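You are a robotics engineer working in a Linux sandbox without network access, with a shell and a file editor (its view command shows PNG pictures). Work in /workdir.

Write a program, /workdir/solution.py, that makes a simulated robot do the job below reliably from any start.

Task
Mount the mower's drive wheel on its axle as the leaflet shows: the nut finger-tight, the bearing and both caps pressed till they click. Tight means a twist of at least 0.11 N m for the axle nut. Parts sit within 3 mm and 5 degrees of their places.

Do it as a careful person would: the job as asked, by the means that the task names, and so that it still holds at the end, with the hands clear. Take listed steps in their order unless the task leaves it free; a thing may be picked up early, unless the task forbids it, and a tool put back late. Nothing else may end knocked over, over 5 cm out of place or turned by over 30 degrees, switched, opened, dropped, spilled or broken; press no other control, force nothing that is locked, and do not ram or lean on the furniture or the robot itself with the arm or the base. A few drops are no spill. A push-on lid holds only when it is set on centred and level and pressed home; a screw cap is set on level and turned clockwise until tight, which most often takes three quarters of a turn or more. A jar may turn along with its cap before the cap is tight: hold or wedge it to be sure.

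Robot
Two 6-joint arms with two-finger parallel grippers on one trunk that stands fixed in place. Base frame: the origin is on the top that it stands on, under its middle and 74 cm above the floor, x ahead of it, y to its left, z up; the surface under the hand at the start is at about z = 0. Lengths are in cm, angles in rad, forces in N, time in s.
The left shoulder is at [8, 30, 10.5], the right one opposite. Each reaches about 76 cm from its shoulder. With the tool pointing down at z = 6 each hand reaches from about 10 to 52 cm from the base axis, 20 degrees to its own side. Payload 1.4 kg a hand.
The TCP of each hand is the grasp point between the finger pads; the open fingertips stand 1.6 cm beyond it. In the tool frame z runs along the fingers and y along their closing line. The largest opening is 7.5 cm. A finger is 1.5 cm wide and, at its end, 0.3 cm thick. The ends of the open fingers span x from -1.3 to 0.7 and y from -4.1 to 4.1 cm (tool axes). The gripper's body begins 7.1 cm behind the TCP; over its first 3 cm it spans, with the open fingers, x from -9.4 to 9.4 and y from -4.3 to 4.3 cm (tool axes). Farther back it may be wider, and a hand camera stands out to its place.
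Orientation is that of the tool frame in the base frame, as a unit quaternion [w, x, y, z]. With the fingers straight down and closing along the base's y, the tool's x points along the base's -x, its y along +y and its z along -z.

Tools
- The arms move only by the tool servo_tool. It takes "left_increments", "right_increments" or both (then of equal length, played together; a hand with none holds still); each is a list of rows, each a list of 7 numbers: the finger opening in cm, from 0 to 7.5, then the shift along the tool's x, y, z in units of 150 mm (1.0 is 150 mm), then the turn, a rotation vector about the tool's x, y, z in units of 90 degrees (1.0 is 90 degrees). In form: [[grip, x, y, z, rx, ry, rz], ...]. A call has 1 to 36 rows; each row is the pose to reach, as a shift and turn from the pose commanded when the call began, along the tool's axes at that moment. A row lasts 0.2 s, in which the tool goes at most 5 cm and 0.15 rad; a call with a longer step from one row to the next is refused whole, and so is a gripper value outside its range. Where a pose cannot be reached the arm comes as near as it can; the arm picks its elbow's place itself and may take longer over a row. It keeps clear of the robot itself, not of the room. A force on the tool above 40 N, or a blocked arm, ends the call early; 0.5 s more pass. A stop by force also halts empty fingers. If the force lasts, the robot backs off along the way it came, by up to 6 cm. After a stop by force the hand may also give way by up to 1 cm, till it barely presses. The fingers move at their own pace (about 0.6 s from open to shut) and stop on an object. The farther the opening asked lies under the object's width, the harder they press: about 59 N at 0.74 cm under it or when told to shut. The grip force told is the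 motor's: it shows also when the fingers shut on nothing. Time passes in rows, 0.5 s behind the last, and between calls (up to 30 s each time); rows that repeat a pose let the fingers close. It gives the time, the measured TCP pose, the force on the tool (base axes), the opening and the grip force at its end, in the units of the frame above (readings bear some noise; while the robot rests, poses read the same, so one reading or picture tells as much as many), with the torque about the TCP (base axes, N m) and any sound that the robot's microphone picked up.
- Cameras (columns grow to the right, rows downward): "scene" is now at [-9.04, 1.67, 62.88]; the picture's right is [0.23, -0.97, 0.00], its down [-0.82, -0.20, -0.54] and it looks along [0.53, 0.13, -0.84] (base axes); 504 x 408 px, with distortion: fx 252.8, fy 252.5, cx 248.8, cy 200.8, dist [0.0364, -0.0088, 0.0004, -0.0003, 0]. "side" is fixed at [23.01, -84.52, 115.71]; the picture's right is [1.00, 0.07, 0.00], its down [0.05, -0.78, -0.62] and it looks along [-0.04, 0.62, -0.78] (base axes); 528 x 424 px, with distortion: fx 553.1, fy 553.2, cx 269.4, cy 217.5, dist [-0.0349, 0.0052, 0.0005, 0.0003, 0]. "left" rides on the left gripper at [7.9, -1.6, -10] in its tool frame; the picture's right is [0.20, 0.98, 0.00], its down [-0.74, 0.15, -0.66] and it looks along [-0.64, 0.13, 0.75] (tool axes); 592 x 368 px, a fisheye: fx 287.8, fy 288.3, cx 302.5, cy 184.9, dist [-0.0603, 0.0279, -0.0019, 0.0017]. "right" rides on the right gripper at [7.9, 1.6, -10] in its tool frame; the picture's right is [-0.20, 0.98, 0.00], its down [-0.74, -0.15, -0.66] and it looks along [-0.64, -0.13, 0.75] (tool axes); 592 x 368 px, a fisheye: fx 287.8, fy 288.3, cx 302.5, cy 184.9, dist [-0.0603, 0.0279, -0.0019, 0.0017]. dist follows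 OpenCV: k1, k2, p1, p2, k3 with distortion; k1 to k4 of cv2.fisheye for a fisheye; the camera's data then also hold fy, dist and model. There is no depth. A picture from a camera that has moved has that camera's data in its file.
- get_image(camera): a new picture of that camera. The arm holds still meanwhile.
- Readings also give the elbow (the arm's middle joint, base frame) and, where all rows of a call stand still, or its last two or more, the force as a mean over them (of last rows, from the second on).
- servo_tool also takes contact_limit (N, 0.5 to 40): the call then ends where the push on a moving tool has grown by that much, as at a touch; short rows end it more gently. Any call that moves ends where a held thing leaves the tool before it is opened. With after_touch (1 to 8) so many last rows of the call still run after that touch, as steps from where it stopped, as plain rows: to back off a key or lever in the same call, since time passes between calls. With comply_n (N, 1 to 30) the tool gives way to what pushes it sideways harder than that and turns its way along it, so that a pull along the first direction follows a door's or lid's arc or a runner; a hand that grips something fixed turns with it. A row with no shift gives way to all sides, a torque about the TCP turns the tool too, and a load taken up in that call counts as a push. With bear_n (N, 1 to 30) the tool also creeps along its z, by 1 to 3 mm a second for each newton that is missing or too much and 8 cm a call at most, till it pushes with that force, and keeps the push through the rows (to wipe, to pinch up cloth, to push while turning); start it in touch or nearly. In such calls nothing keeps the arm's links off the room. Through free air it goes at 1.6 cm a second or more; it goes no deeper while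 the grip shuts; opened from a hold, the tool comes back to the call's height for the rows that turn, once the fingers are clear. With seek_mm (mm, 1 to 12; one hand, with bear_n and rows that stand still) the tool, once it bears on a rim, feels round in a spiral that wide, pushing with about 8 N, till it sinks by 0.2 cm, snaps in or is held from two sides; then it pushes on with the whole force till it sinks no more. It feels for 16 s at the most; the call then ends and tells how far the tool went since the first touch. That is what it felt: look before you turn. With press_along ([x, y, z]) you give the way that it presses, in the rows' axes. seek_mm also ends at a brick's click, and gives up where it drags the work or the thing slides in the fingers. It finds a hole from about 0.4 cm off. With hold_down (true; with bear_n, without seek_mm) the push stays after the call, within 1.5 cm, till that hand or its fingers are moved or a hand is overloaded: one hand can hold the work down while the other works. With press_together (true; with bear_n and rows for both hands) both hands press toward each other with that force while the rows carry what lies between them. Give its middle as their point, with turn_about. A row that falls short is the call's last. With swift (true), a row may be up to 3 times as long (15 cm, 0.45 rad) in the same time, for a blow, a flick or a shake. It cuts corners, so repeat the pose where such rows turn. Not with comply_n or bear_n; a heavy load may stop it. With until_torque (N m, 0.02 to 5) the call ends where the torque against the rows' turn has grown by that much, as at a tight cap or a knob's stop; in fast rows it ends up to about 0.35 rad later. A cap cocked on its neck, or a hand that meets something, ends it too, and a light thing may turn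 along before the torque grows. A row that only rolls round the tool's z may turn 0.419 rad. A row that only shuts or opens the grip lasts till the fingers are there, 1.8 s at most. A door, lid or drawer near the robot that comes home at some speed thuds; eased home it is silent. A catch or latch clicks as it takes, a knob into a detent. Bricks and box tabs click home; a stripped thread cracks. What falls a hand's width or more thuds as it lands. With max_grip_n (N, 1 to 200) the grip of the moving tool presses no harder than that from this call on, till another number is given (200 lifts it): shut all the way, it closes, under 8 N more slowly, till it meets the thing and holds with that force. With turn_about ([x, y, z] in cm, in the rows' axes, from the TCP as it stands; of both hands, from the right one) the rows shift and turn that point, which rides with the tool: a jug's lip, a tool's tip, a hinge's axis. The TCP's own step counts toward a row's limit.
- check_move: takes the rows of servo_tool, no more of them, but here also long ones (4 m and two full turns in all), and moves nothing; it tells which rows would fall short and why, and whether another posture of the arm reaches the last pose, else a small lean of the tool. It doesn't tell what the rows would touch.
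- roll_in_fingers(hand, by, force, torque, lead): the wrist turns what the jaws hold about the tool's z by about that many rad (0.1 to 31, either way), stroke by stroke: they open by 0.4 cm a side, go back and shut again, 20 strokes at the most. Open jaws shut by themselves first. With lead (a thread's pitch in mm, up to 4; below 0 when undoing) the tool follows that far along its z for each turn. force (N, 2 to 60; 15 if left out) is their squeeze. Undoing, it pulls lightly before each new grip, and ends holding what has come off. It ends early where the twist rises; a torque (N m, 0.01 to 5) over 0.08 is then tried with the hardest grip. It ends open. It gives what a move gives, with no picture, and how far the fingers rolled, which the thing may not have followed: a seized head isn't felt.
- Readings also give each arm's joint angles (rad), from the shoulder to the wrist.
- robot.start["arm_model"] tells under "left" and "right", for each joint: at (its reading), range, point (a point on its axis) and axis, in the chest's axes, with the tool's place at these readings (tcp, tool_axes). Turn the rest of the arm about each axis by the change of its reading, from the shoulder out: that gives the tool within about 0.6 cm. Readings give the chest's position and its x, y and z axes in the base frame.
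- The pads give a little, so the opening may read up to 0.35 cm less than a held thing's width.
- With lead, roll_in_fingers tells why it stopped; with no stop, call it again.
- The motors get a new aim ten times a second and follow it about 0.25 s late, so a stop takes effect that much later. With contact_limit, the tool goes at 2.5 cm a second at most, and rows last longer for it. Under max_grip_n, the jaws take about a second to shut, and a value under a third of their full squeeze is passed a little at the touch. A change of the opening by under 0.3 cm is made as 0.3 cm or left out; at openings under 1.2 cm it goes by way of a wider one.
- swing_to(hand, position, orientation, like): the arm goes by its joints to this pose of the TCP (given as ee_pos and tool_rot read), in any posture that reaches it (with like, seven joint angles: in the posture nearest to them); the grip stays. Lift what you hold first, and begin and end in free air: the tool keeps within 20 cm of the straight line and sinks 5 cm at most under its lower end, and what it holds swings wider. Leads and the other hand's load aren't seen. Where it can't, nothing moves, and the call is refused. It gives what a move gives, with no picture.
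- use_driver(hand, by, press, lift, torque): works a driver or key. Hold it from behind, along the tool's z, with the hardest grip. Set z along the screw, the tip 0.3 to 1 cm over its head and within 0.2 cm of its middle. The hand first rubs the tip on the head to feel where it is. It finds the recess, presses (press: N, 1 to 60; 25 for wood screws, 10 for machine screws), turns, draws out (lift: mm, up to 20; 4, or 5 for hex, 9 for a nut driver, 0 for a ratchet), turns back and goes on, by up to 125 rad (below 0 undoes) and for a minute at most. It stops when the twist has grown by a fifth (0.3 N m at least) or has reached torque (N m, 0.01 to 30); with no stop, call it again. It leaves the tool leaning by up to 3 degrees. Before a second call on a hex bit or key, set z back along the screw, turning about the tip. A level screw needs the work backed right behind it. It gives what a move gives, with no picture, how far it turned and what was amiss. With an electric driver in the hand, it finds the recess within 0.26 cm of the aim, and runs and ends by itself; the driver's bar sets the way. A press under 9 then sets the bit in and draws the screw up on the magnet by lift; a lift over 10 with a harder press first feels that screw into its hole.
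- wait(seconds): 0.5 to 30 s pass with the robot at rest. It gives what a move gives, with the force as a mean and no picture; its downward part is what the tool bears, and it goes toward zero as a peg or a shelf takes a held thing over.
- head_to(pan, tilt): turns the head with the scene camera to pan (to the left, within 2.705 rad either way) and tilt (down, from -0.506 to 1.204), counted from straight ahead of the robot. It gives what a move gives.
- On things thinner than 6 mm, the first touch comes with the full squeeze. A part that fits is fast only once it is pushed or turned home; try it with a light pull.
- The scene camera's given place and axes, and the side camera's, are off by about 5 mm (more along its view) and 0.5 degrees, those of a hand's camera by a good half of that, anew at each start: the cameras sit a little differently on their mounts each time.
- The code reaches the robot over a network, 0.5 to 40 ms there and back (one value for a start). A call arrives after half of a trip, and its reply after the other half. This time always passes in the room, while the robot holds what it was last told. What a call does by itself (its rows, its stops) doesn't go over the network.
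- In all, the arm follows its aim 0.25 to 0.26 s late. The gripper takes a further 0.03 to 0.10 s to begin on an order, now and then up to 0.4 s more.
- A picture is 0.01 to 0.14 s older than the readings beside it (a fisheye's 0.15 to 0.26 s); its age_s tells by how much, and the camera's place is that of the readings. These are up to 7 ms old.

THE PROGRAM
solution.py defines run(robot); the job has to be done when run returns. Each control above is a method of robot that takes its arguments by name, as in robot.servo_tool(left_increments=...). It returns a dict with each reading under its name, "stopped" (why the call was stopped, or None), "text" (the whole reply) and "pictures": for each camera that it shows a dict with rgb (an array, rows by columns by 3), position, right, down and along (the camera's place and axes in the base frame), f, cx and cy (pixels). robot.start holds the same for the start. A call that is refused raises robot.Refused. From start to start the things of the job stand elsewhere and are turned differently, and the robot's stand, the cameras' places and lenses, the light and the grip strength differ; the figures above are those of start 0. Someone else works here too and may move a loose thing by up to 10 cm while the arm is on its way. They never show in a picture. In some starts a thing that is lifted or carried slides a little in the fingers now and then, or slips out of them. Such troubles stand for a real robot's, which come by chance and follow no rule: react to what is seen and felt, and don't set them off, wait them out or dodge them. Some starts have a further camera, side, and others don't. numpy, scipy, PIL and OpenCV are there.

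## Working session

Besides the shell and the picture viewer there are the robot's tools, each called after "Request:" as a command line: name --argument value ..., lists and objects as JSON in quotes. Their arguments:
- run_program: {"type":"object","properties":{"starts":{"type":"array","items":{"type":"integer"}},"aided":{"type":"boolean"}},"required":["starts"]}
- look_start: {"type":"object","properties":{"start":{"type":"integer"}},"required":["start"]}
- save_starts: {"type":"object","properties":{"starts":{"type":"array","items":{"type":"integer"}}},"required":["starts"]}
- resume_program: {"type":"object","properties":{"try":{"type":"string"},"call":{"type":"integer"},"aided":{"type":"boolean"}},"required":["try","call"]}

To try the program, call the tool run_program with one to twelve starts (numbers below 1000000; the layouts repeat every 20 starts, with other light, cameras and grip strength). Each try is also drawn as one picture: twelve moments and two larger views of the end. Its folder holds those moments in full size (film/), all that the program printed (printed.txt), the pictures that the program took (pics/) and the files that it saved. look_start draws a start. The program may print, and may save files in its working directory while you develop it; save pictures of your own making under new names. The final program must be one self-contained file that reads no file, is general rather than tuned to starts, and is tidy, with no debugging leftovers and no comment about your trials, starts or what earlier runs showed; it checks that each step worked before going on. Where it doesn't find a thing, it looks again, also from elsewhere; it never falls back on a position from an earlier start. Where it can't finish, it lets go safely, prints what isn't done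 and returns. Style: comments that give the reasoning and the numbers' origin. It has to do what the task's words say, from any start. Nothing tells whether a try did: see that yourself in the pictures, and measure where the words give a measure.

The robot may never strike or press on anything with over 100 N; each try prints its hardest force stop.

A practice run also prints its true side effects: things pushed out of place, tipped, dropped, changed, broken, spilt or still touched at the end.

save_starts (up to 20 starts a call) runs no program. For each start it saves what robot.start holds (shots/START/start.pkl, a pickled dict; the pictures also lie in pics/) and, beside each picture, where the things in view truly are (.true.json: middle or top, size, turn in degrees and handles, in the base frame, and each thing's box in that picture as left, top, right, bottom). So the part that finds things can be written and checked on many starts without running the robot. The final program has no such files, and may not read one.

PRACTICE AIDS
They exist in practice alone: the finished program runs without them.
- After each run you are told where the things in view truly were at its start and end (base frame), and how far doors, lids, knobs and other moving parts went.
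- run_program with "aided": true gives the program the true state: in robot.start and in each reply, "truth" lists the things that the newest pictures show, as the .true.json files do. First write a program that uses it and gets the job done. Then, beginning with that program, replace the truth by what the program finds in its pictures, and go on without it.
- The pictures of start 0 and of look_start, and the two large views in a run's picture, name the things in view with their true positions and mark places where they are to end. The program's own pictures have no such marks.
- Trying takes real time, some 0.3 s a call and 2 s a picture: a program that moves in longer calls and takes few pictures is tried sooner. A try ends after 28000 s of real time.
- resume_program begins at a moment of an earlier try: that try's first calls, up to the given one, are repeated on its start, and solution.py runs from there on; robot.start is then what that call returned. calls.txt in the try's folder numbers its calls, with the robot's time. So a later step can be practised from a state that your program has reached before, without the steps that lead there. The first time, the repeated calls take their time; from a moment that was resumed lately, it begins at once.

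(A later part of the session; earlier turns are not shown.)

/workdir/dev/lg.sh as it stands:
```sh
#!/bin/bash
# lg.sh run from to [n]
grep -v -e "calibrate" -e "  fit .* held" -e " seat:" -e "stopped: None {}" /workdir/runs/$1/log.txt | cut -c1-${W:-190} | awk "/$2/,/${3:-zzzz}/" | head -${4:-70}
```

```bash
cd /workdir && grep -n "lower\|press\|wiggle" runs/042_start48/log.txt | awk -F'[][ ]' '($2>=284 && $2<=300) || $2>=470' | cut -c1-150 | head -70; sed -n '/^\[32[3-9]/p' runs/042_start48/log.txt | grep lower | cut -c1-150
```

```text
364:[285 467s]   lower 4.12 at [ 0.19 -0.25  5.61 -1.5  -1.56  0.02] F [1.3, -1.1, 0.4]
369:[287 469s]   lower 3.02 at [ 0.2  -0.23  4.47 -1.35 -1.61  0.02] F [0.9, -2.1, 1.2]
370:[288 470s]   lower 2.32 at [ 0.24 -0.28  3.85 -1.5  -1.56  0.15] F [2.7, -1.6, 1.1]
371:[289 472s]   lower 3.22 at [ 0.15 -0.17  4.42 -1.36 -1.61  0.38] F [-0.4, 0.0, -1.6]
372:[290 474s]   lower 2.32 at [ 0.25 -0.24  3.86 -1.61 -1.62  0.38] F [1.7, -1.5, 1.2]
373:[291 475s]   lower 3.22 at [ 0.4  -0.16  4.31 -1.24 -1.55  0.05] F [-0.5, 0.0, -1.6]
374:[292 477s]   lower 2.32 at [ 0.4  -0.28  3.86 -1.4  -1.5   0.16] F [2.4, -0.8, 0.2]
375:[293 479s]   lower 3.22 at [ 0.21 -0.19  4.23 -1.16 -1.5   0.38] F [0.6, -1.1, -1.6]
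376:[294 480s]   lower 2.32 at [ 0.24 -0.26  3.79 -1.36 -1.61  0.38] F [2.4, -1.5, 0.8]
377:[295 482s]   lower 3.22 at [ 0.36 -0.2   4.77 -2.21 -1.68  0.12] F [-2.9, 1.5, -1.8]
378:[296 484s]   lower 2.32 at [ 0.41 -0.22  4.22 -2.21 -1.68  0.12] F [0.6, 0.1, 1.0]
379:[297 485s]   lower 3.22 at [ 0.34 -0.33  4.35 -1.4  -1.51  0.16] F [2.7, 0.4, -0.7]
380:[298 487s]   lower 2.32 at [ 0.3  -0.19  3.72 -1.25 -1.55  0.27] F [3.6, -2.3, -0.6]
381:[299 489s]   lower 3.22 at [ 0.19 -0.15  4.81 -2.21 -1.68  0.26] F [-4.0, 2.2, -2.5]
382:[300 490s]   lower 2.32 at [ 0.2  -0.23  4.31 -2.21 -1.68  0.26] F [-0.9, 0.1, 1.1]
580:[473 733s]   lower 4.12 at [-0.04 -0.19  5.97 -2.46  0.43  0.04] F [0.9, -0.5, 1.1]
585:[475 735s]   lower 3.02 at [-0.01 -0.28  4.85 -2.4   0.32  0.15] F [0.6, -0.3, 1.0]
586:[476 736s]   lower 2.32 at [-0.03 -0.31  4.2  -2.4   0.32  0.15] F [0.4, 0.9, 0.9]
587:[477 738s]   lower 3.22 at [-0.14 -0.15  4.51 -1.92  0.17  0.39] F [-1.6, -0.1, -1.8]
588:[478 739s]   lower 2.32 at [-0.16 -0.34  4.1  -2.28  0.23  0.38] F [0.5, -0.8, 1.1]
589:[479 741s]   lower 3.22 at [ 0.05 -0.23  4.79 -2.39  0.32  0.15] F [-3.0, 2.0, -2.9]
590:[480 743s]   lower 2.32 at [ 0.04 -0.31  4.18 -2.5   0.3   0.15] F [-1.7, 1.6, -0.8]
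591:[481 744s]   lower 3.22 at [-0.13 -0.22  4.3  -1.53 -0.13  0.39] F [-0.5, -0.7, -1.0]
592:[482 746s]   lower 2.32 at [-0.15 -0.27  3.79 -1.66 -0.03  0.39] F [2.8, -1.8, 1.0]
593:[483 748s]   lower 3.22 at [-0.05 -0.22  4.82 -2.37  0.21  0.38] F [-2.9, 1.9, -2.1]
594:[484 749s]   lower 2.32 at [-0.08 -0.31  4.29 -2.5   0.3   0.38] F [-0.5, -0.4, -0.1]
595:[485 751s]   lower 3.22 at [-0.05 -0.44  4.4  -1.78  0.06  0.16] F [1.6, 0.4, -0.8]
596:[486 752s]   lower 2.32 at [ 0.02 -0.34  3.73 -1.52 -0.13  0.17] F [3.2, -0.9, 0.4]
597:[487 754s]   lower 3.22 at [-0.13 -0.21  4.65 -2.14  0.13  0.5 ] F [-3.2, 0.4, -3.1]
598:[488 756s]   lower 2.32 at [-0.15 -0.32  4.17 -2.38  0.21  0.51] F [0.1, -0.2, 1.6]
605:[493 763s]   lower 4.12 at [-0.12 -0.17  5.47 -1.72  0.82 -0.19] F [-1.3, 0.3, -1.2]
610:[495 764s]   lower 3.02 at [-0.16 -0.21  4.63 -1.81  0.72 -0.09] F [1.4, -0.4, 0.3]
611:[496 766s]   lower 2.32 at [-0.17 -0.24  3.88 -1.63  1.04  0.06] F [2.1, -1.6, 0.5]
612:[497 768s]   lower 3.22 at [-0.02 -0.19  4.16 -1.42  0.42  0.43] F [-0.4, 0.4, -2.2]
613:[498 769s]   lower 2.97 at [-0.15 -0.23  4.04 -1.24  0.73  0.42] F [1.0, -0.7, 0.8]
614:[499 771s]   lower 2.32 at [-0.11 -0.15  3.38 -1.1   0.82  0.42] F [1.5, -1.7, 1.3]
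615:[500 772s]   lower 3.22 at [ 0.01 -0.3   4.17 -1.38  1.1   0.16] F [-3.2, 1.3, -1.7]
616:[501 774s]   lower 2.97 at [-0.05 -0.15  3.7  -0.65  0.72  0.06] F [0.7, 0.5, 0.7]
617:[502 776s]   lower 2.72 at [ 0.05 -0.03  3.01 -0.05  0.24  0.07] F [0.5, -0.7, -0.3]
618:[503 777s]   lower 2.32 at [ 0.03 -0.04  2.43 -0.05  0.24  0.07] F [0.5, 0.0, 0.6]
619:[504 779s]   lower 1.32 at [-0.02 -0.    2.37 -0.22  0.51  0.07] F [3.0, 0.5, 8.8]
620:[505 780s]   lower 3.22 at [ 0.    0.12  2.65  0.45 -0.67 -0.07] F [-0.5, 1.0, -1.2]
621:[506 782s]   lower 2.97 at [ 0.01  0.07  2.66  0.48 -0.56  0.08] F [0.7, -0.3, -1.3]
622:[507 782s]   lower 2.72 at [-0.19 -0.05  2.87 -0.05  0.25 -0.08] F [3.7, -1.4, 0.2]
623:[508 784s]   lower 2.32 at [0.01 0.05 2.46 0.04 0.11 0.07] F [2.7, -1.4, -0.4]
624:[509 786s]   lower 1.32 at [-0.07 -0.01  1.6  -0.23  0.52  0.07] F [3.0, -1.0, 0.2]
625:[510 787s]   lower 0.00 at [-0.11 -0.15  0.61 -0.65  0.72  0.06] F [2.6, -1.1, 4.4]
633:[516 799s]   lower 2.30 at [ 0.3  -0.    4.09 -0.36 -2.14  0.06] F [0.9, -1.2, 1.8]
634:[517 801s]   lower 0.30 at [ 0.45 -0.06  2.28 -0.41 -2.35  0.17] F [0.5, -0.4, 0.5]
635:[518 802s]   press 10 [30.91 15.   10.93  0.8   2.98  0.01] F [-1.7, 1.7, -1.4] [-0.01, 0.03, -0.05] clicks 0
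636:[519 804s]   press 16 [31.27 14.75 10.03  0.79  2.99  0.02] F [-1.2, 2.0, -0.5] [-0.06, 0.02, -0.07] clicks 0
637:[520 806s]   press 22 [31.58 14.5   8.95  0.78  3.    0.02] F [-0.3, 1.4, 6.0] [-0.02, 0.05, -0.04] clicks 0
638:[521 808s]   press 28 [31.65 14.45  8.81  0.78  3.    0.02] F [-0.7, 1.1, 16.5] [-0.07, 0.06, -0.04] clicks 0
639:[522 810s]   press 34 [31.66 14.45  8.76  0.77  3.01  0.02] F [-1.9, 0.9, 22.4] [-0.07, 0.07, -0.02] clicks 0
647:[531 826s]   lower 2.30 at [ 0.34 -0.01  4.05  0.35 -2.05  0.18] F [0.4, -1.0, 0.4]
648:[532 828s]   lower 0.30 at [ 0.45 -0.04  2.14  0.16 -2.35  0.28] F [1.5, -0.3, 0.9]
649:[533 829s]   press 10 [30.85 15.11 10.82  0.8   2.99  0.03] F [-2.5, 0.8, -1.6] [0.01, 0.01, -0.01] clicks 0
650:[534 831s]   press 16 [31.35 14.79 10.2   0.79  2.98  0.03] F [-0.2, 0.9, 1.5] [-0.06, 0.06, 0.0] clicks 0
651:[535 833s]   press 22 [31.6  14.57  8.99  0.78  2.99  0.03] F [-0.4, -0.1, 5.7] [-0.06, 0.09, -0.04] clicks 0
652:[536 835s]   press 28 [31.61 14.52  8.83  0.78  3.    0.03] F [-0.7, 2.1, 17.6] [-0.15, 0.12, -0.06] clicks 0
653:[537 837s]   press 34 [31.62 14.53  8.78  0.78  3.    0.04] F [-0.3, 0.9, 24.2] [-0.1, 0.22, -0.02] clicks 0
[326 532s]   lower 1.30 at [ 0.19 -0.59  3.25 -2.38 -0.72  0.16] F [0.1, 0.6, 1.0]
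[327 534s]   lower -0.30 at [ 0.21 -0.63  1.64 -2.15 -0.66  0.28] F [0.2, -0.3, 1.5]
```

```bash
cd /workdir && W=170 dev/lg.sh 042_start12 "before_wheel_bearing" "zzz" 400 | head -75 | cut -c1-140; grep calibrate runs/042_start12/log.txt | tail -3 | cut -c1-260
```

```text
[296 499s] == saved before_wheel_bearing at call 296 real 713
[296 499s] TRUTH wheel bearing [20.6, -51.1, 0.6] 147.0 0 [0.0, 1.2]
[297 499s] choose wheel bearing 5 right True lean 0
[297 499s]   travel right 52 [[31.4, -13.6, 13.5], [21.0, -51.1, 5.8], [21.0, -51.1, 5.8]]
[299 504s]   fit 90 pic 85 wheel bearing: share 0.95 seen 1.00 [ 20.89 -50.88  -0.13  -0.07   0.04 -59.94]
[300 504s] choose wheel bearing 5 right True lean 0
[300 504s]   travel right 2 [[20.9, -50.9, 4.4]]
[304 509s]   settled 1 [-0.06 -0.18 -0.12  0.36 -0.43  0.06] lag [-6.7 -3.  -0.4  2.7 49.9  2. ]
[305 509s]   fit 91 pic 86 wheel bearing: share 0.90 seen 1.00 [ 20.89 -50.86  -0.05  -0.16   0.   -59.95]
[307 512s]   settled 1 [-0.05 -0.01 -0.   -0.06 -0.06 -0.04] lag [-8.9 -3.   0.4  1.9 55.  -0.7]
[309 513s]   load moved [ 0.01 -0.02  0.03 -0.    0.5  -0.  ] opening 3.01
[311 515s]   load moved [-0.   -0.    0.    0.    0.03 -0.  ] opening 3.01
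[311 515s]   travel right 53 [[20.9, -50.8, 5.0], [28.7, -15.4, 15.5], [31.3, -13.7, 12.7]]
[313 521s]   load moved [-0.01  0.01  0.02  0.29 -0.19 -0.  ] opening 3.01
[313 521s]   seat moved [ 0.11  0.06 -0.08  0.07 -0.1  -0.  ] 122
[314 522s]   lower 4.12 at [ 0.46  0.17  6.05  1.38 -3.34  0.05] F [-0.4, 0.2, 1.0]
[315 522s]   load moved [-0.02  0.    0.02  0.06  0.08 -0.  ] opening 3.01
[315 522s]   seat moved [ 0.08  0.01 -0.1   0.02 -0.1  -0.  ] 118
[316 524s]   lower 3.02 at [ 0.54  0.15  4.75  1.43 -3.03  0.05] F [0.7, -0.3, 0.7]
[317 526s]   lower 2.32 at [ 0.57  0.17  3.98  1.43 -3.03  0.05] F [1.0, 0.1, 1.2]
[318 527s]   lower 3.22 at [ 0.4   0.21  4.72  1.43 -3.03  0.05] F [-2.3, -2.1, -1.7]
[319 529s]   lower 2.32 at [ 0.64  0.19  4.18  1.43 -3.5   0.05] F [-1.0, 0.0, 1.1]
[320 530s]   lower 3.22 at [ 0.86  0.2   4.31  1.37 -2.78  0.15] F [3.4, 0.2, 1.2]
[321 532s]   lower 2.32 at [ 0.61  0.2   3.51  1.4  -2.21  0.03] F [3.5, 0.6, 0.8]
[322 534s]   lower 3.22 at [ 0.47  0.17  4.67  1.44 -3.02  0.16] F [-0.4, -0.3, 0.2]
[323 535s]   lower 2.32 at [ 0.55  0.2   4.08  1.42 -3.13  0.05] F [0.9, -0.4, -0.1]
[324 537s]   lower 3.22 at [ 0.42  0.45  4.16  1.17 -2.15  0.39] F [-0.9, 1.0, -1.0]
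[325 538s]   lower 2.97 at [ 0.3   0.06  3.92  0.63 -1.91  0.01] F [2.8, 2.1, 0.9]
[326 540s]   lower 2.72 at [ 0.14 -0.04  3.27 -0.17 -0.89  0.23] F [0.0, -0.2, 0.1]
[327 542s]   lower 2.32 at [ 0.14 -0.08  2.67 -0.06 -0.45  0.11] F [1.0, 0.0, 1.6]
[328 543s]   lower 1.32 at [ 0.15 -0.04  2.46 -0.14 -0.78  0.23] F [2.9, 1.7, 8.7]
[329 545s]   lower 3.22 at [-0.06 -0.3   3.23 -0.07 -0.08  0.22] F [-1.9, -2.3, -1.8]
[330 546s]   lower 2.97 at [ 0.02 -0.07  3.11 -0.05 -0.07 -0.36] F [0.1, -1.5, -0.8]
[331 547s]   lower 2.72 at [ 0.17  0.03  2.93  0.01 -0.32 -0.36] F [0.9, -0.6, 1.4]
[332 548s]   lower 2.32 at [ 0.04  0.12  2.46 -0.18 -0.15 -0.  ] F [1.7, 0.8, 2.1]
[333 550s]   lower 1.32 at [ 0.06  0.12  2.44 -0.07 -0.65  0.01] F [3.8, 2.0, 9.7]
[334 552s]   lower 3.22 at [-0.13  0.29  2.9   0.04  0.37  0.1 ] F [-6.9, -3.0, -2.3]
[335 553s]   lower 2.97 at [-0.11  0.07  2.89 -0.09  0.39  0.1 ] F [-2.9, -1.0, -1.0]
[336 554s]   lower 2.72 at [ 0.1   0.02  2.81 -0.11 -0.19  0.11] F [-1.1, 0.4, -0.5]
[337 555s]   lower 2.32 at [ 0.12  0.03  2.49 -0.11 -0.19  0.11] F [0.3, 1.8, 1.0]
[338 556s]   lower 1.32 at [ 0.13  0.04  2.47 -0.03 -0.8   0.12] F [4.0, 2.8, 8.6]
[338 556s] TROUBLE wheel bearing the wheel bearing does not slide on
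[340 559s]   travel right 4 [[32.0, -13.3, 12.0], [31.4, -13.6, 12.6], [31.4, -13.6, 12.6]]
[342 561s]   load moved [ 0.01 -0.   -0.01 -0.06  0.16  0.  ] opening 3.01
[342 561s]   seat moved [ 0.06  0.04 -0.08  0.11 -0.11 -0.  ] 122
[343 562s]   lower 4.12 at [ 0.49  0.22  5.54  0.88 -2.6   0.29] F [1.0, -0.6, 1.5]
[344 562s]   load moved [ 0.   -0.   -0.   -0.01  0.01 -0.  ] opening 3.01
[344 562s]   seat moved [ 0.06  0.08 -0.07  0.06 -0.08 -0.  ] 115
[345 564s]   lower 3.02 at [ 0.54  0.13  4.49  0.88 -2.75  0.18] F [1.9, 0.8, 0.7]
[346 565s]   lower 2.32 at [ 0.57  0.15  3.84  0.99 -2.78  0.18] F [1.5, 1.0, 1.4]
[347 567s]   lower 3.22 at [ 0.4   0.18  4.7   0.91 -3.11  0.18] F [-2.2, -1.6, -1.9]
[348 568s]   lower 2.32 at [ 0.66  0.16  4.14  0.96 -3.35  0.19] F [-1.2, -0.1, 2.5]
[349 570s]   lower 3.22 at [ 0.76  0.19  4.31  0.93 -2.53  0.18] F [2.3, 1.3, 0.9]
[350 571s]   lower 2.32 at [ 0.65  0.18  3.59  0.88 -2.28  0.17] F [2.9, 2.8, 0.8]
[351 573s]   lower 3.22 at [ 0.37  0.08  4.53  1.   -2.77  0.29] F [-1.9, -2.3, -2.0]
[352 575s]   lower 2.32 at [ 0.58  0.22  4.07  1.04 -3.13  0.19] F [1.2, 0.4, 0.7]
[353 576s]   lower 3.22 at [ 0.44  0.44  4.14  0.9  -2.17  0.17] F [0.2, 0.0, -2.2]
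[354 578s]   lower 2.97 at [ 0.32  0.12  3.98  0.61 -1.88  0.27] F [-1.0, -0.1, -0.3]
[355 579s]   lower 2.32 at [ 0.35  0.17  3.56  0.61 -1.88  0.27] F [-0.1, 0.9, 1.9]
[356 581s]   lower 3.22 at [ 0.1  -0.18  3.92  0.65 -1.29  0.26] F [-1.5, -2.6, -2.7]
[357 583s]   lower 2.97 at [ 0.25 -0.05  3.62  0.2  -1.28 -0.22] F [-0.5, -1.8, -0.2]
[358 584s]   lower 2.72 at [ 0.07  0.05  3.09 -0.1  -0.62 -0.02] F [1.2, 0.0, 0.7]
[359 586s]   lower 2.32 at [-0.03  0.04  2.45  0.01 -0.18  0.01] F [-4.0, -3.1, -0.8]
[360 587s]   lower 1.32 at [ 0.02  0.06  2.41 -0.02 -0.29  0.01] F [3.7, 1.7, 8.8]
[361 589s]   lower 3.22 at [-0.08  0.26  2.97 -0.1   0.43 -0.  ] F [-3.2, -1.7, -2.1]
[362 590s]   lower 2.97 at [-0.03  0.04  2.99 -0.13  0.31 -0.15] F [-3.6, -1.4, -2.0]
[363 591s]   lower 2.72 at [ 0.18 -0.04  2.79  0.07 -0.22  0.12] F [1.4, 2.0, 1.7]
[364 592s]   lower 2.32 at [ 0.09 -0.02  2.42  0.1  -0.11  0.23] F [3.3, 3.0, 3.2]
[365 594s]   lower 1.32 at [ 0.1   0.    2.4   0.16 -0.83  0.24] F [3.9, 3.4, 8.5]
[365 594s] TROUBLE wheel bearing the wheel bearing does not slide on
[368 596s]   travel right 42 [[28.7, -15.4, 15.5], [32.4, -35.8, 8.0], [32.9, -35.9, 4.5]]
[370 601s]   load moved [ 0.01 -0.   -0.01 -0.06  0.12  0.  ] opening 3.01
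[371 603s]   lower 1.30 at [ 0.52  1.01  2.13  2.6  -1.35  0.37] F [0.9, -0.4, 1.5]
[372 604s]   lower 0.60 at [ 0.15  0.58  0.98  1.5  -0.53  0.23] F [0.4, 0.6, 0.5]
[373 606s]   lower -0.30 at [ 0.06  0.27 -0.04  0.77 -0.44  0.2 ] F [0.3, 0.0, 1.3]
[305 509s] calibrate right [1.7 1.4 1.3 0.9 1.  1.  1.3 2.2 2.3 1.9 0.8 0.7] dq [ 0.38  0.2   0.23 -2.77 -0.97  2.44  0.5   0.67] foot [-0.85 -0.14  0.09] [ 0.14 -0.82] mount [ 0.07 -0.19 -0.38] last [ 20.892 -50.865  -1.045  -0.081]
[378 612s] calibrate right [1.4 1.3 0.9 1.  1.  1.3 2.2 2.3 2.  0.8 0.8 0.3] dq [ 0.37  0.19  0.23 -2.77 -0.97  2.44  0.49  0.67] foot [-0.85 -0.14  0.09] [ 0.13 -0.82] mount [ 0.07 -0.19 -0.38] last [ 33.157 -35.702  -0.345  -0.069]
[384 617s] calibrate right [1.3 0.9 1.  1.  1.3 2.2 2.3 2.  0.8 0.8 0.8 1.3] dq [ 0.37  0.19  0.22 -2.76 -0.97  2.44  0.49  0.67] foot [-0.85 -0.15  0.09] [ 0.13 -0.82] mount [ 0.07 -0.19 -0.38] last [ 33.157 -35.678  -0.346  -0.044]
```

```bash
cd /workdir && for r in 042_start12 042_start48 042_start8 040_start5; do echo == $r; grep "settled\|TROUBLE\|INJECT\|left the tool" runs/$r/log.txt | grep -v " call " | sed 's/settled [0-9] \[[^]]*\]//' | cut -c1-110 | head -34; done
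```

```text
== 042_start12
[84 163s]    lag [ 2.5  3.4  6.1 -5.2 -2.1 -2.8]
[86 164s]    lag [ 2.5  3.4  6.1 -5.2 -2.1 -2.8]
[107 197s]    lag [-1.6  9.2  4.4 -4.7 -0.1  4.9]
[110 200s]    lag [-0.6  4.6  9.  -6.4  3.5  3.4]
[144 253s]    lag [ 1.3  2.7 11.7 -9.7  1.   3. ]
[146 255s]    lag [ 1.3  2.7 11.7 -9.7  1.   3. ]
[169 286s] TROUBLE pinion cap the pinion cap is not where it was seen
[183 306s]    lag [ 0.7  4.   7.4 -7.8  1.6 -2.4]
[185 308s]    lag [ 0.7  4.   7.4 -7.8  1.6 -2.4]
[215 345s]    lag [ 2.9  8.   7.7 -8.   3.5  1.1]
[217 347s]    lag [ 2.9  8.   7.7 -8.   3.5  1.1]
[220 350s] TROUBLE drive wheel the right arm was stopped: stopped in row 8 (right hand): the held thing left t
[241 409s]    lag [ 0.7  9.   0.7 -1.8  3.6 -3.6]
[248 415s]    lag [ 1.4 -2.8 -3.1  0.   3.1 -1.2]
[253 422s] INJECT DROP drive wheel [26.  -4.8 16. ]
[254 423s] TROUBLE drive wheel injected drop
[271 467s]    lag [ 1.8 39.3 27.  -7.6 -2.2  7. ]
[274 470s]    lag [ 0.7 42.2 27.9 -7.3 -3.9  5.7]
[304 509s]    lag [-6.7 -3.  -0.4  2.7 49.9  2. ]
[307 512s]    lag [-8.9 -3.   0.4  1.9 55.  -0.7]
[338 556s] TROUBLE wheel bearing the wheel bearing does not slide on
[365 594s] TROUBLE wheel bearing the wheel bearing does not slide on
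[383 617s]    lag [-1.2 25.2 12.7 -1.4 45.3  5.3]
[386 619s]    lag [-1.2 19.7 19.3 -6.2 52.1  5.5]
[425 682s] TROUBLE wheel bearing the wheel bearing does not click
[440 708s] TROUBLE wheel bearing the wheel bearing does not click
[455 735s] TROUBLE wheel bearing the wheel bearing does not click
[470 762s] TROUBLE wheel bearing the wheel bearing does not click
[485 788s] TROUBLE wheel bearing the wheel bearing does not click
[500 815s] TROUBLE wheel bearing the wheel bearing does not click
[515 841s] TROUBLE wheel bearing the wheel bearing does not click
== 042_start48
[52 112s]    lag [0. 0. 0. 0. 0. 0.]
[56 115s]    lag [ 4.5 -5.4  4.2 -7.4  6.8  4.8]
[101 185s]    lag [ -3.2 -13.   10.9 -10.    9.3   4.7]
[107 191s]    lag [-1.9 12.3 -8.1  1.   3.9 -3.8]
[130 228s]    lag [ 1.6  5.8  5.9 -4.5 -0.7  2.9]
[132 230s]    lag [ 1.6  5.8  5.9 -4.5 -0.7  2.9]
[159 272s]    lag [ 2.3  5.1  6.8 -4.7 -0.1  2.3]
[161 274s]    lag [ 2.3  5.1  6.8 -4.7 -0.1  2.3]
[183 311s]    lag [-0.   3.9  7.7 -3.8 -0.5 -1.5]
[186 314s]    lag [ 0.1  7.8  8.6 -4.5 -0.8 -3.3]
[215 351s]    lag [0. 0. 0. 0. 0. 0.]
[218 354s]    lag [-0.6  6.9  5.5 -1.9  1.6 -5. ]
[223 361s] INJECT DROP drive wheel [32.6 25.  16.1]
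[224 363s] TROUBLE drive wheel injected drop
[241 408s]    lag [  4.2  38.7  24.4 -21.6   2.  -11.7]
[244 412s]    lag [  4.1  48.2  26.2 -23.8   5.   -8. ]
[274 454s]    lag [ -2.8  23.9  49.  -37.6 -32.9  -1.3]
[278 458s]    lag [  0.9  28.8  30.5 -26.6 -30.9  -6.3]
[300 490s] TROUBLE wheel bearing the wheel bearing does not slide on
[320 522s] TROUBLE wheel bearing the wheel bearing does not slide on
[337 545s]    lag [  7.3  43.6  26.7 -30.   17.5   1.7]
[340 548s]    lag [  5.5  47.6  29.7 -32.9  15.5  -2.1]
[362 581s] TROUBLE wheel bearing the wheel bearing does not slide on
[382 609s] TROUBLE wheel bearing the wheel bearing does not slide on
[399 631s]    lag [  5.9  42.7  27.2 -30.3  11.6   0.5]
[404 636s]    lag [  5.5  47.7  13.3 -21.5  12.6  -2.3]
[426 669s] TROUBLE wheel bearing the wheel bearing does not slide on
[446 698s] TROUBLE wheel bearing the wheel bearing does not slide on
[463 720s]    lag [  6.8  48.5  20.8 -26.3  14.2   3.8]
[466 723s]    lag [  5.8  51.5  24.3 -29.5  13.3  -1.6]
[488 756s] TROUBLE wheel bearing the wheel bearing does not slide on
[524 816s] TROUBLE wheel bearing the wheel bearing does not click
[539 842s] TROUBLE wheel bearing the wheel bearing does not click
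== 042_start8
[54 117s]    lag [ 3.3  9.2  1.  -2.7  6.6  8.6]
[56 118s]    lag [ 3.3  9.2  1.  -2.7  6.6  8.6]
[76 149s]    lag [-1.2  4.8  6.8 -3.4  3.3  0.8]
[78 151s]    lag [-1.2  4.8  6.8 -3.4  3.3  0.8]
[113 209s]    lag [ 1.2  7.5  3.1 -2.8  4.1  3.2]
[120 215s]    lag [  0.9  -0.1   2.    3.6  -0.1 -10.6]
[143 252s]    lag [ 4.8  4.6  7.8 -8.5  5.4  6.9]
[145 254s]    lag [ 4.8  4.6  7.8 -8.5  5.4  6.9]
[171 296s]    lag [0. 0. 0. 0. 0. 0.]
[174 298s]    lag [-4.9  6.5  2.8 -3.5  0.9 -0.1]
[196 336s]    lag [ 3.   9.3  4.9 -6.7 -0.6  1.4]
[199 338s]    lag [ 0.5 12.4  1.9 -6.5 -0.6  0.8]
[228 378s]    lag [0. 0. 0. 0. 0. 0.]
[231 381s]    lag [-0.8  8.4  3.6 -4.6 -1.3 -0.8]
[236 387s] INJECT DROP drive wheel [33.  30.1 15.5]
[237 388s] TROUBLE drive wheel injected drop
[253 433s]    lag [  2.2  16.   13.  -11.2  -7.6  -4.9]
[256 436s]    lag [  4.   26.7  14.7 -14.1  -9.4  -5.2]
[259 440s] TROUBLE drive wheel the left arm was stopped: stopped in row 8 (left hand): the held thing left the
[274 483s]    lag [0. 0. 0. 0. 0. 0.]
[277 487s]    lag [-4.5  4.6  6.  -8.  -7.4 -1.5]
[282 493s] TROUBLE drive wheel the left arm was stopped: stopped in row 4 (left hand): the held thing left the
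[297 535s]    lag [0. 0. 0. 0. 0. 0.]
[301 540s]    lag [-8.5  9.5  1.1 -3.9 -6.1  1.3]
[330 575s]    lag [ -4.2   8.4 -10.5   5.   -2.9  -4.3]
[333 578s]    lag [-1.7 13.5 -3.5  1.9 -2.2 -2.7]
[373 641s]    lag [ 5.4  5.1  6.  -4.8  7.4  3.8]
[375 643s]    lag [ 5.4  5.1  6.  -4.8  7.4  3.8]
[397 680s]    lag [-4.   4.2  4.4 -2.8  1.4  3.8]
[400 683s]    lag [-3.2  7.6  6.4 -5.6 -0.4  1.7]
[527 1064s]    lag [8.5 4.3 0.2 0.5 3.4 8.6]
[534 1070s]    lag [  3.9   7.2 -14.   13.8  -0.3   4.5]
[557 1110s]    lag [-1.3 11.6 -0.7 -4.8 -0.4  1.2]
[559 1112s]    lag [-1.3 11.6 -0.7 -4.8 -0.4  1.2]
== 040_start5
[87 169s]    lag [-2.5  9.  -5.   2.4  4.8  4.1]
[90 172s]    lag [-1.8 12.4  0.6 -2.8  8.1  9.6]
[108 205s] TROUBLE dust shield the dust shield is not where it was seen
[117 220s]    lag [0. 0. 0. 0. 0. 0.]
[122 224s]    lag [ 0.3  7.5 -6.8 -1.1  1.1 -3.9]
[127 231s] INJECT DROP dust shield [27.7  4.2 12.5]
[128 232s] TROUBLE dust shield injected drop
[144 273s]    lag [ 5.5 12.9  1.4 -9.6 -0.2 -1. ]
[147 275s]    lag [ 5.8 20.3 -1.7 -8.5 -0.3 -7.5]
[177 341s]    lag [23.6 10.7  0.7 -1.6  9.  10. ]
[179 343s]    lag [23.6 10.7  0.7 -1.6  9.  10. ]
[214 398s]    lag [ 1.6  9.2  7.1 -5.7 -0.   7.4]
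[216 400s]    lag [ 1.6  9.2  7.1 -5.7 -0.   7.4]
[239 438s]    lag [ -1.7  18.1  -1.   -5.2  -0.8 -14.6]
[242 441s]    lag [ -1.5  17.7   3.2  -8.7  -2.2 -15.6]
[247 447s] TROUBLE pinion gear the left arm was stopped: stopped in row 4 (left hand): the held thing left the
[266 503s]    lag [ 3.8  6.   5.3 -5.7  0.8  4.6]
[268 504s]    lag [ 3.8  6.   5.3 -5.7  0.8  4.6]
[297 550s]    lag [ 6.7  6.6  4.8 -0.6  5.5 -2.7]
[299 552s]    lag [ 6.7  6.6  4.8 -0.6  5.5 -2.7]
[321 587s]    lag [ 3.6 10.5  3.4 -2.2  1.4  1.8]
[323 589s]    lag [ 3.6 10.5  3.4 -2.2  1.4  1.8]
[328 596s] INJECT DROP pinion cap [31.  14.5  8.1]
[329 597s] TROUBLE pinion cap injected drop
[348 659s]    lag [ 5.8  3.1  8.  -7.2 -1.6  7.1]
[351 662s]    lag [ 7.5  9.4  6.2 -7.1 -6.   0.3]
[379 736s]    lag [  0.5   6.2   8.5  -6.1 -10.    8.9]
[384 741s]    lag [  5.5 -16.1  -0.2  -1.6  -0.9  11.6]
[414 819s]    lag [ 2.2 16.3  2.  -2.6 -0.  -5.5]
[417 822s]    lag [ 4.6 17.   5.7 -4.1 -8.3 -9. ]
[443 881s]    lag [ 2.9 20.2 -8.3 -1.4  2.  -6.3]
[446 884s]    lag [ 2.7 20.5  0.6 -6.2  2.6 -4.8]
[471 917s] TROUBLE drive wheel the drive wheel lies out of reach
[508 978s] TROUBLE drive wheel the drive wheel lies out of reach
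```

```bash
cd /workdir && ls && wc -l src/*.py && cat dev/drv_drop.py && cat dev/drv_full.py && cat dev/lg.sh
```

```text
build.py
dev
pics
runs
shots
solution.py
src
start0
   266 src/a_geometry.py
   156 src/b_things.py
   300 src/c_arm.py
    90 src/d_room.py
   224 src/e_finding.py
   340 src/f_bench.py
   525 src/g_job.py
  1901 total
import sys
sys.path.insert(0,'/workdir/dev')
from dbg import *
import core, inspect as _i
ST['limit']=6000
START=int(os.getcwd().rsplit('start',1)[1])
PLAN=PLANS.get(START,{})      # part name -> fraction of the way to the seat
_send=Arm.send
def send(self,path,rest=0,**o):
    names=[f.function for f in _i.stack()[:5]]
    if self.load and self.load.name in PLAN and 'travel' in names and 'hover' in names:
        f=PLAN.pop(self.load.name); P=self.forward(path)[:,:3,3]
        d=np.r_[0,np.cumsum(norm(np.diff(P[:,:2],axis=0),axis=1))]
        k=int(np.searchsorted(d,d[-1]*f if f>0 else d[-1]+f).clip(1,len(path)-1))
        _send(self,path[:k+1]); self.job.log('INJECT DROP',self.load.name,np.round(self.pose[:3,3],1))
        self.grip=min(7.5,self.read('opening')+1.); _send(self,np.array([self.aim]*3))
        self.aim=self.angles
        raise Trouble('injected drop')
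    return _send(self,path,rest,**o)
Arm.send=send
_retrieve=Job.retrieve
def retrieve(self,part,direct):
    try: return _retrieve(self,part,direct)
    finally:
        if part.name in ST['truth']: tr(self,part.name)
Job.retrieve=retrieve
_near=Bench.make_out_near
def near_(self,cams,part,at):
    self.log('WHERE',part.name,np.round(at,1))
    if part.name in ST['truth']: tr(self,part.name)
    return _near(self,cams,part,at)
Bench.make_out_near=near_
import sys
sys.path.insert(0,'/workdir/dev')
from dbg import *
ST['limit']=4500
#!/bin/bash
# lg.sh run from to [n]
grep -v -e "calibrate" -e "  fit .* held" -e " seat:" -e "stopped: None {}" /workdir/runs/$1/log.txt | cut -c1-${W:-190} | awk "/$2/,/${3:-zzzz}/" | head -${4:-70}
```

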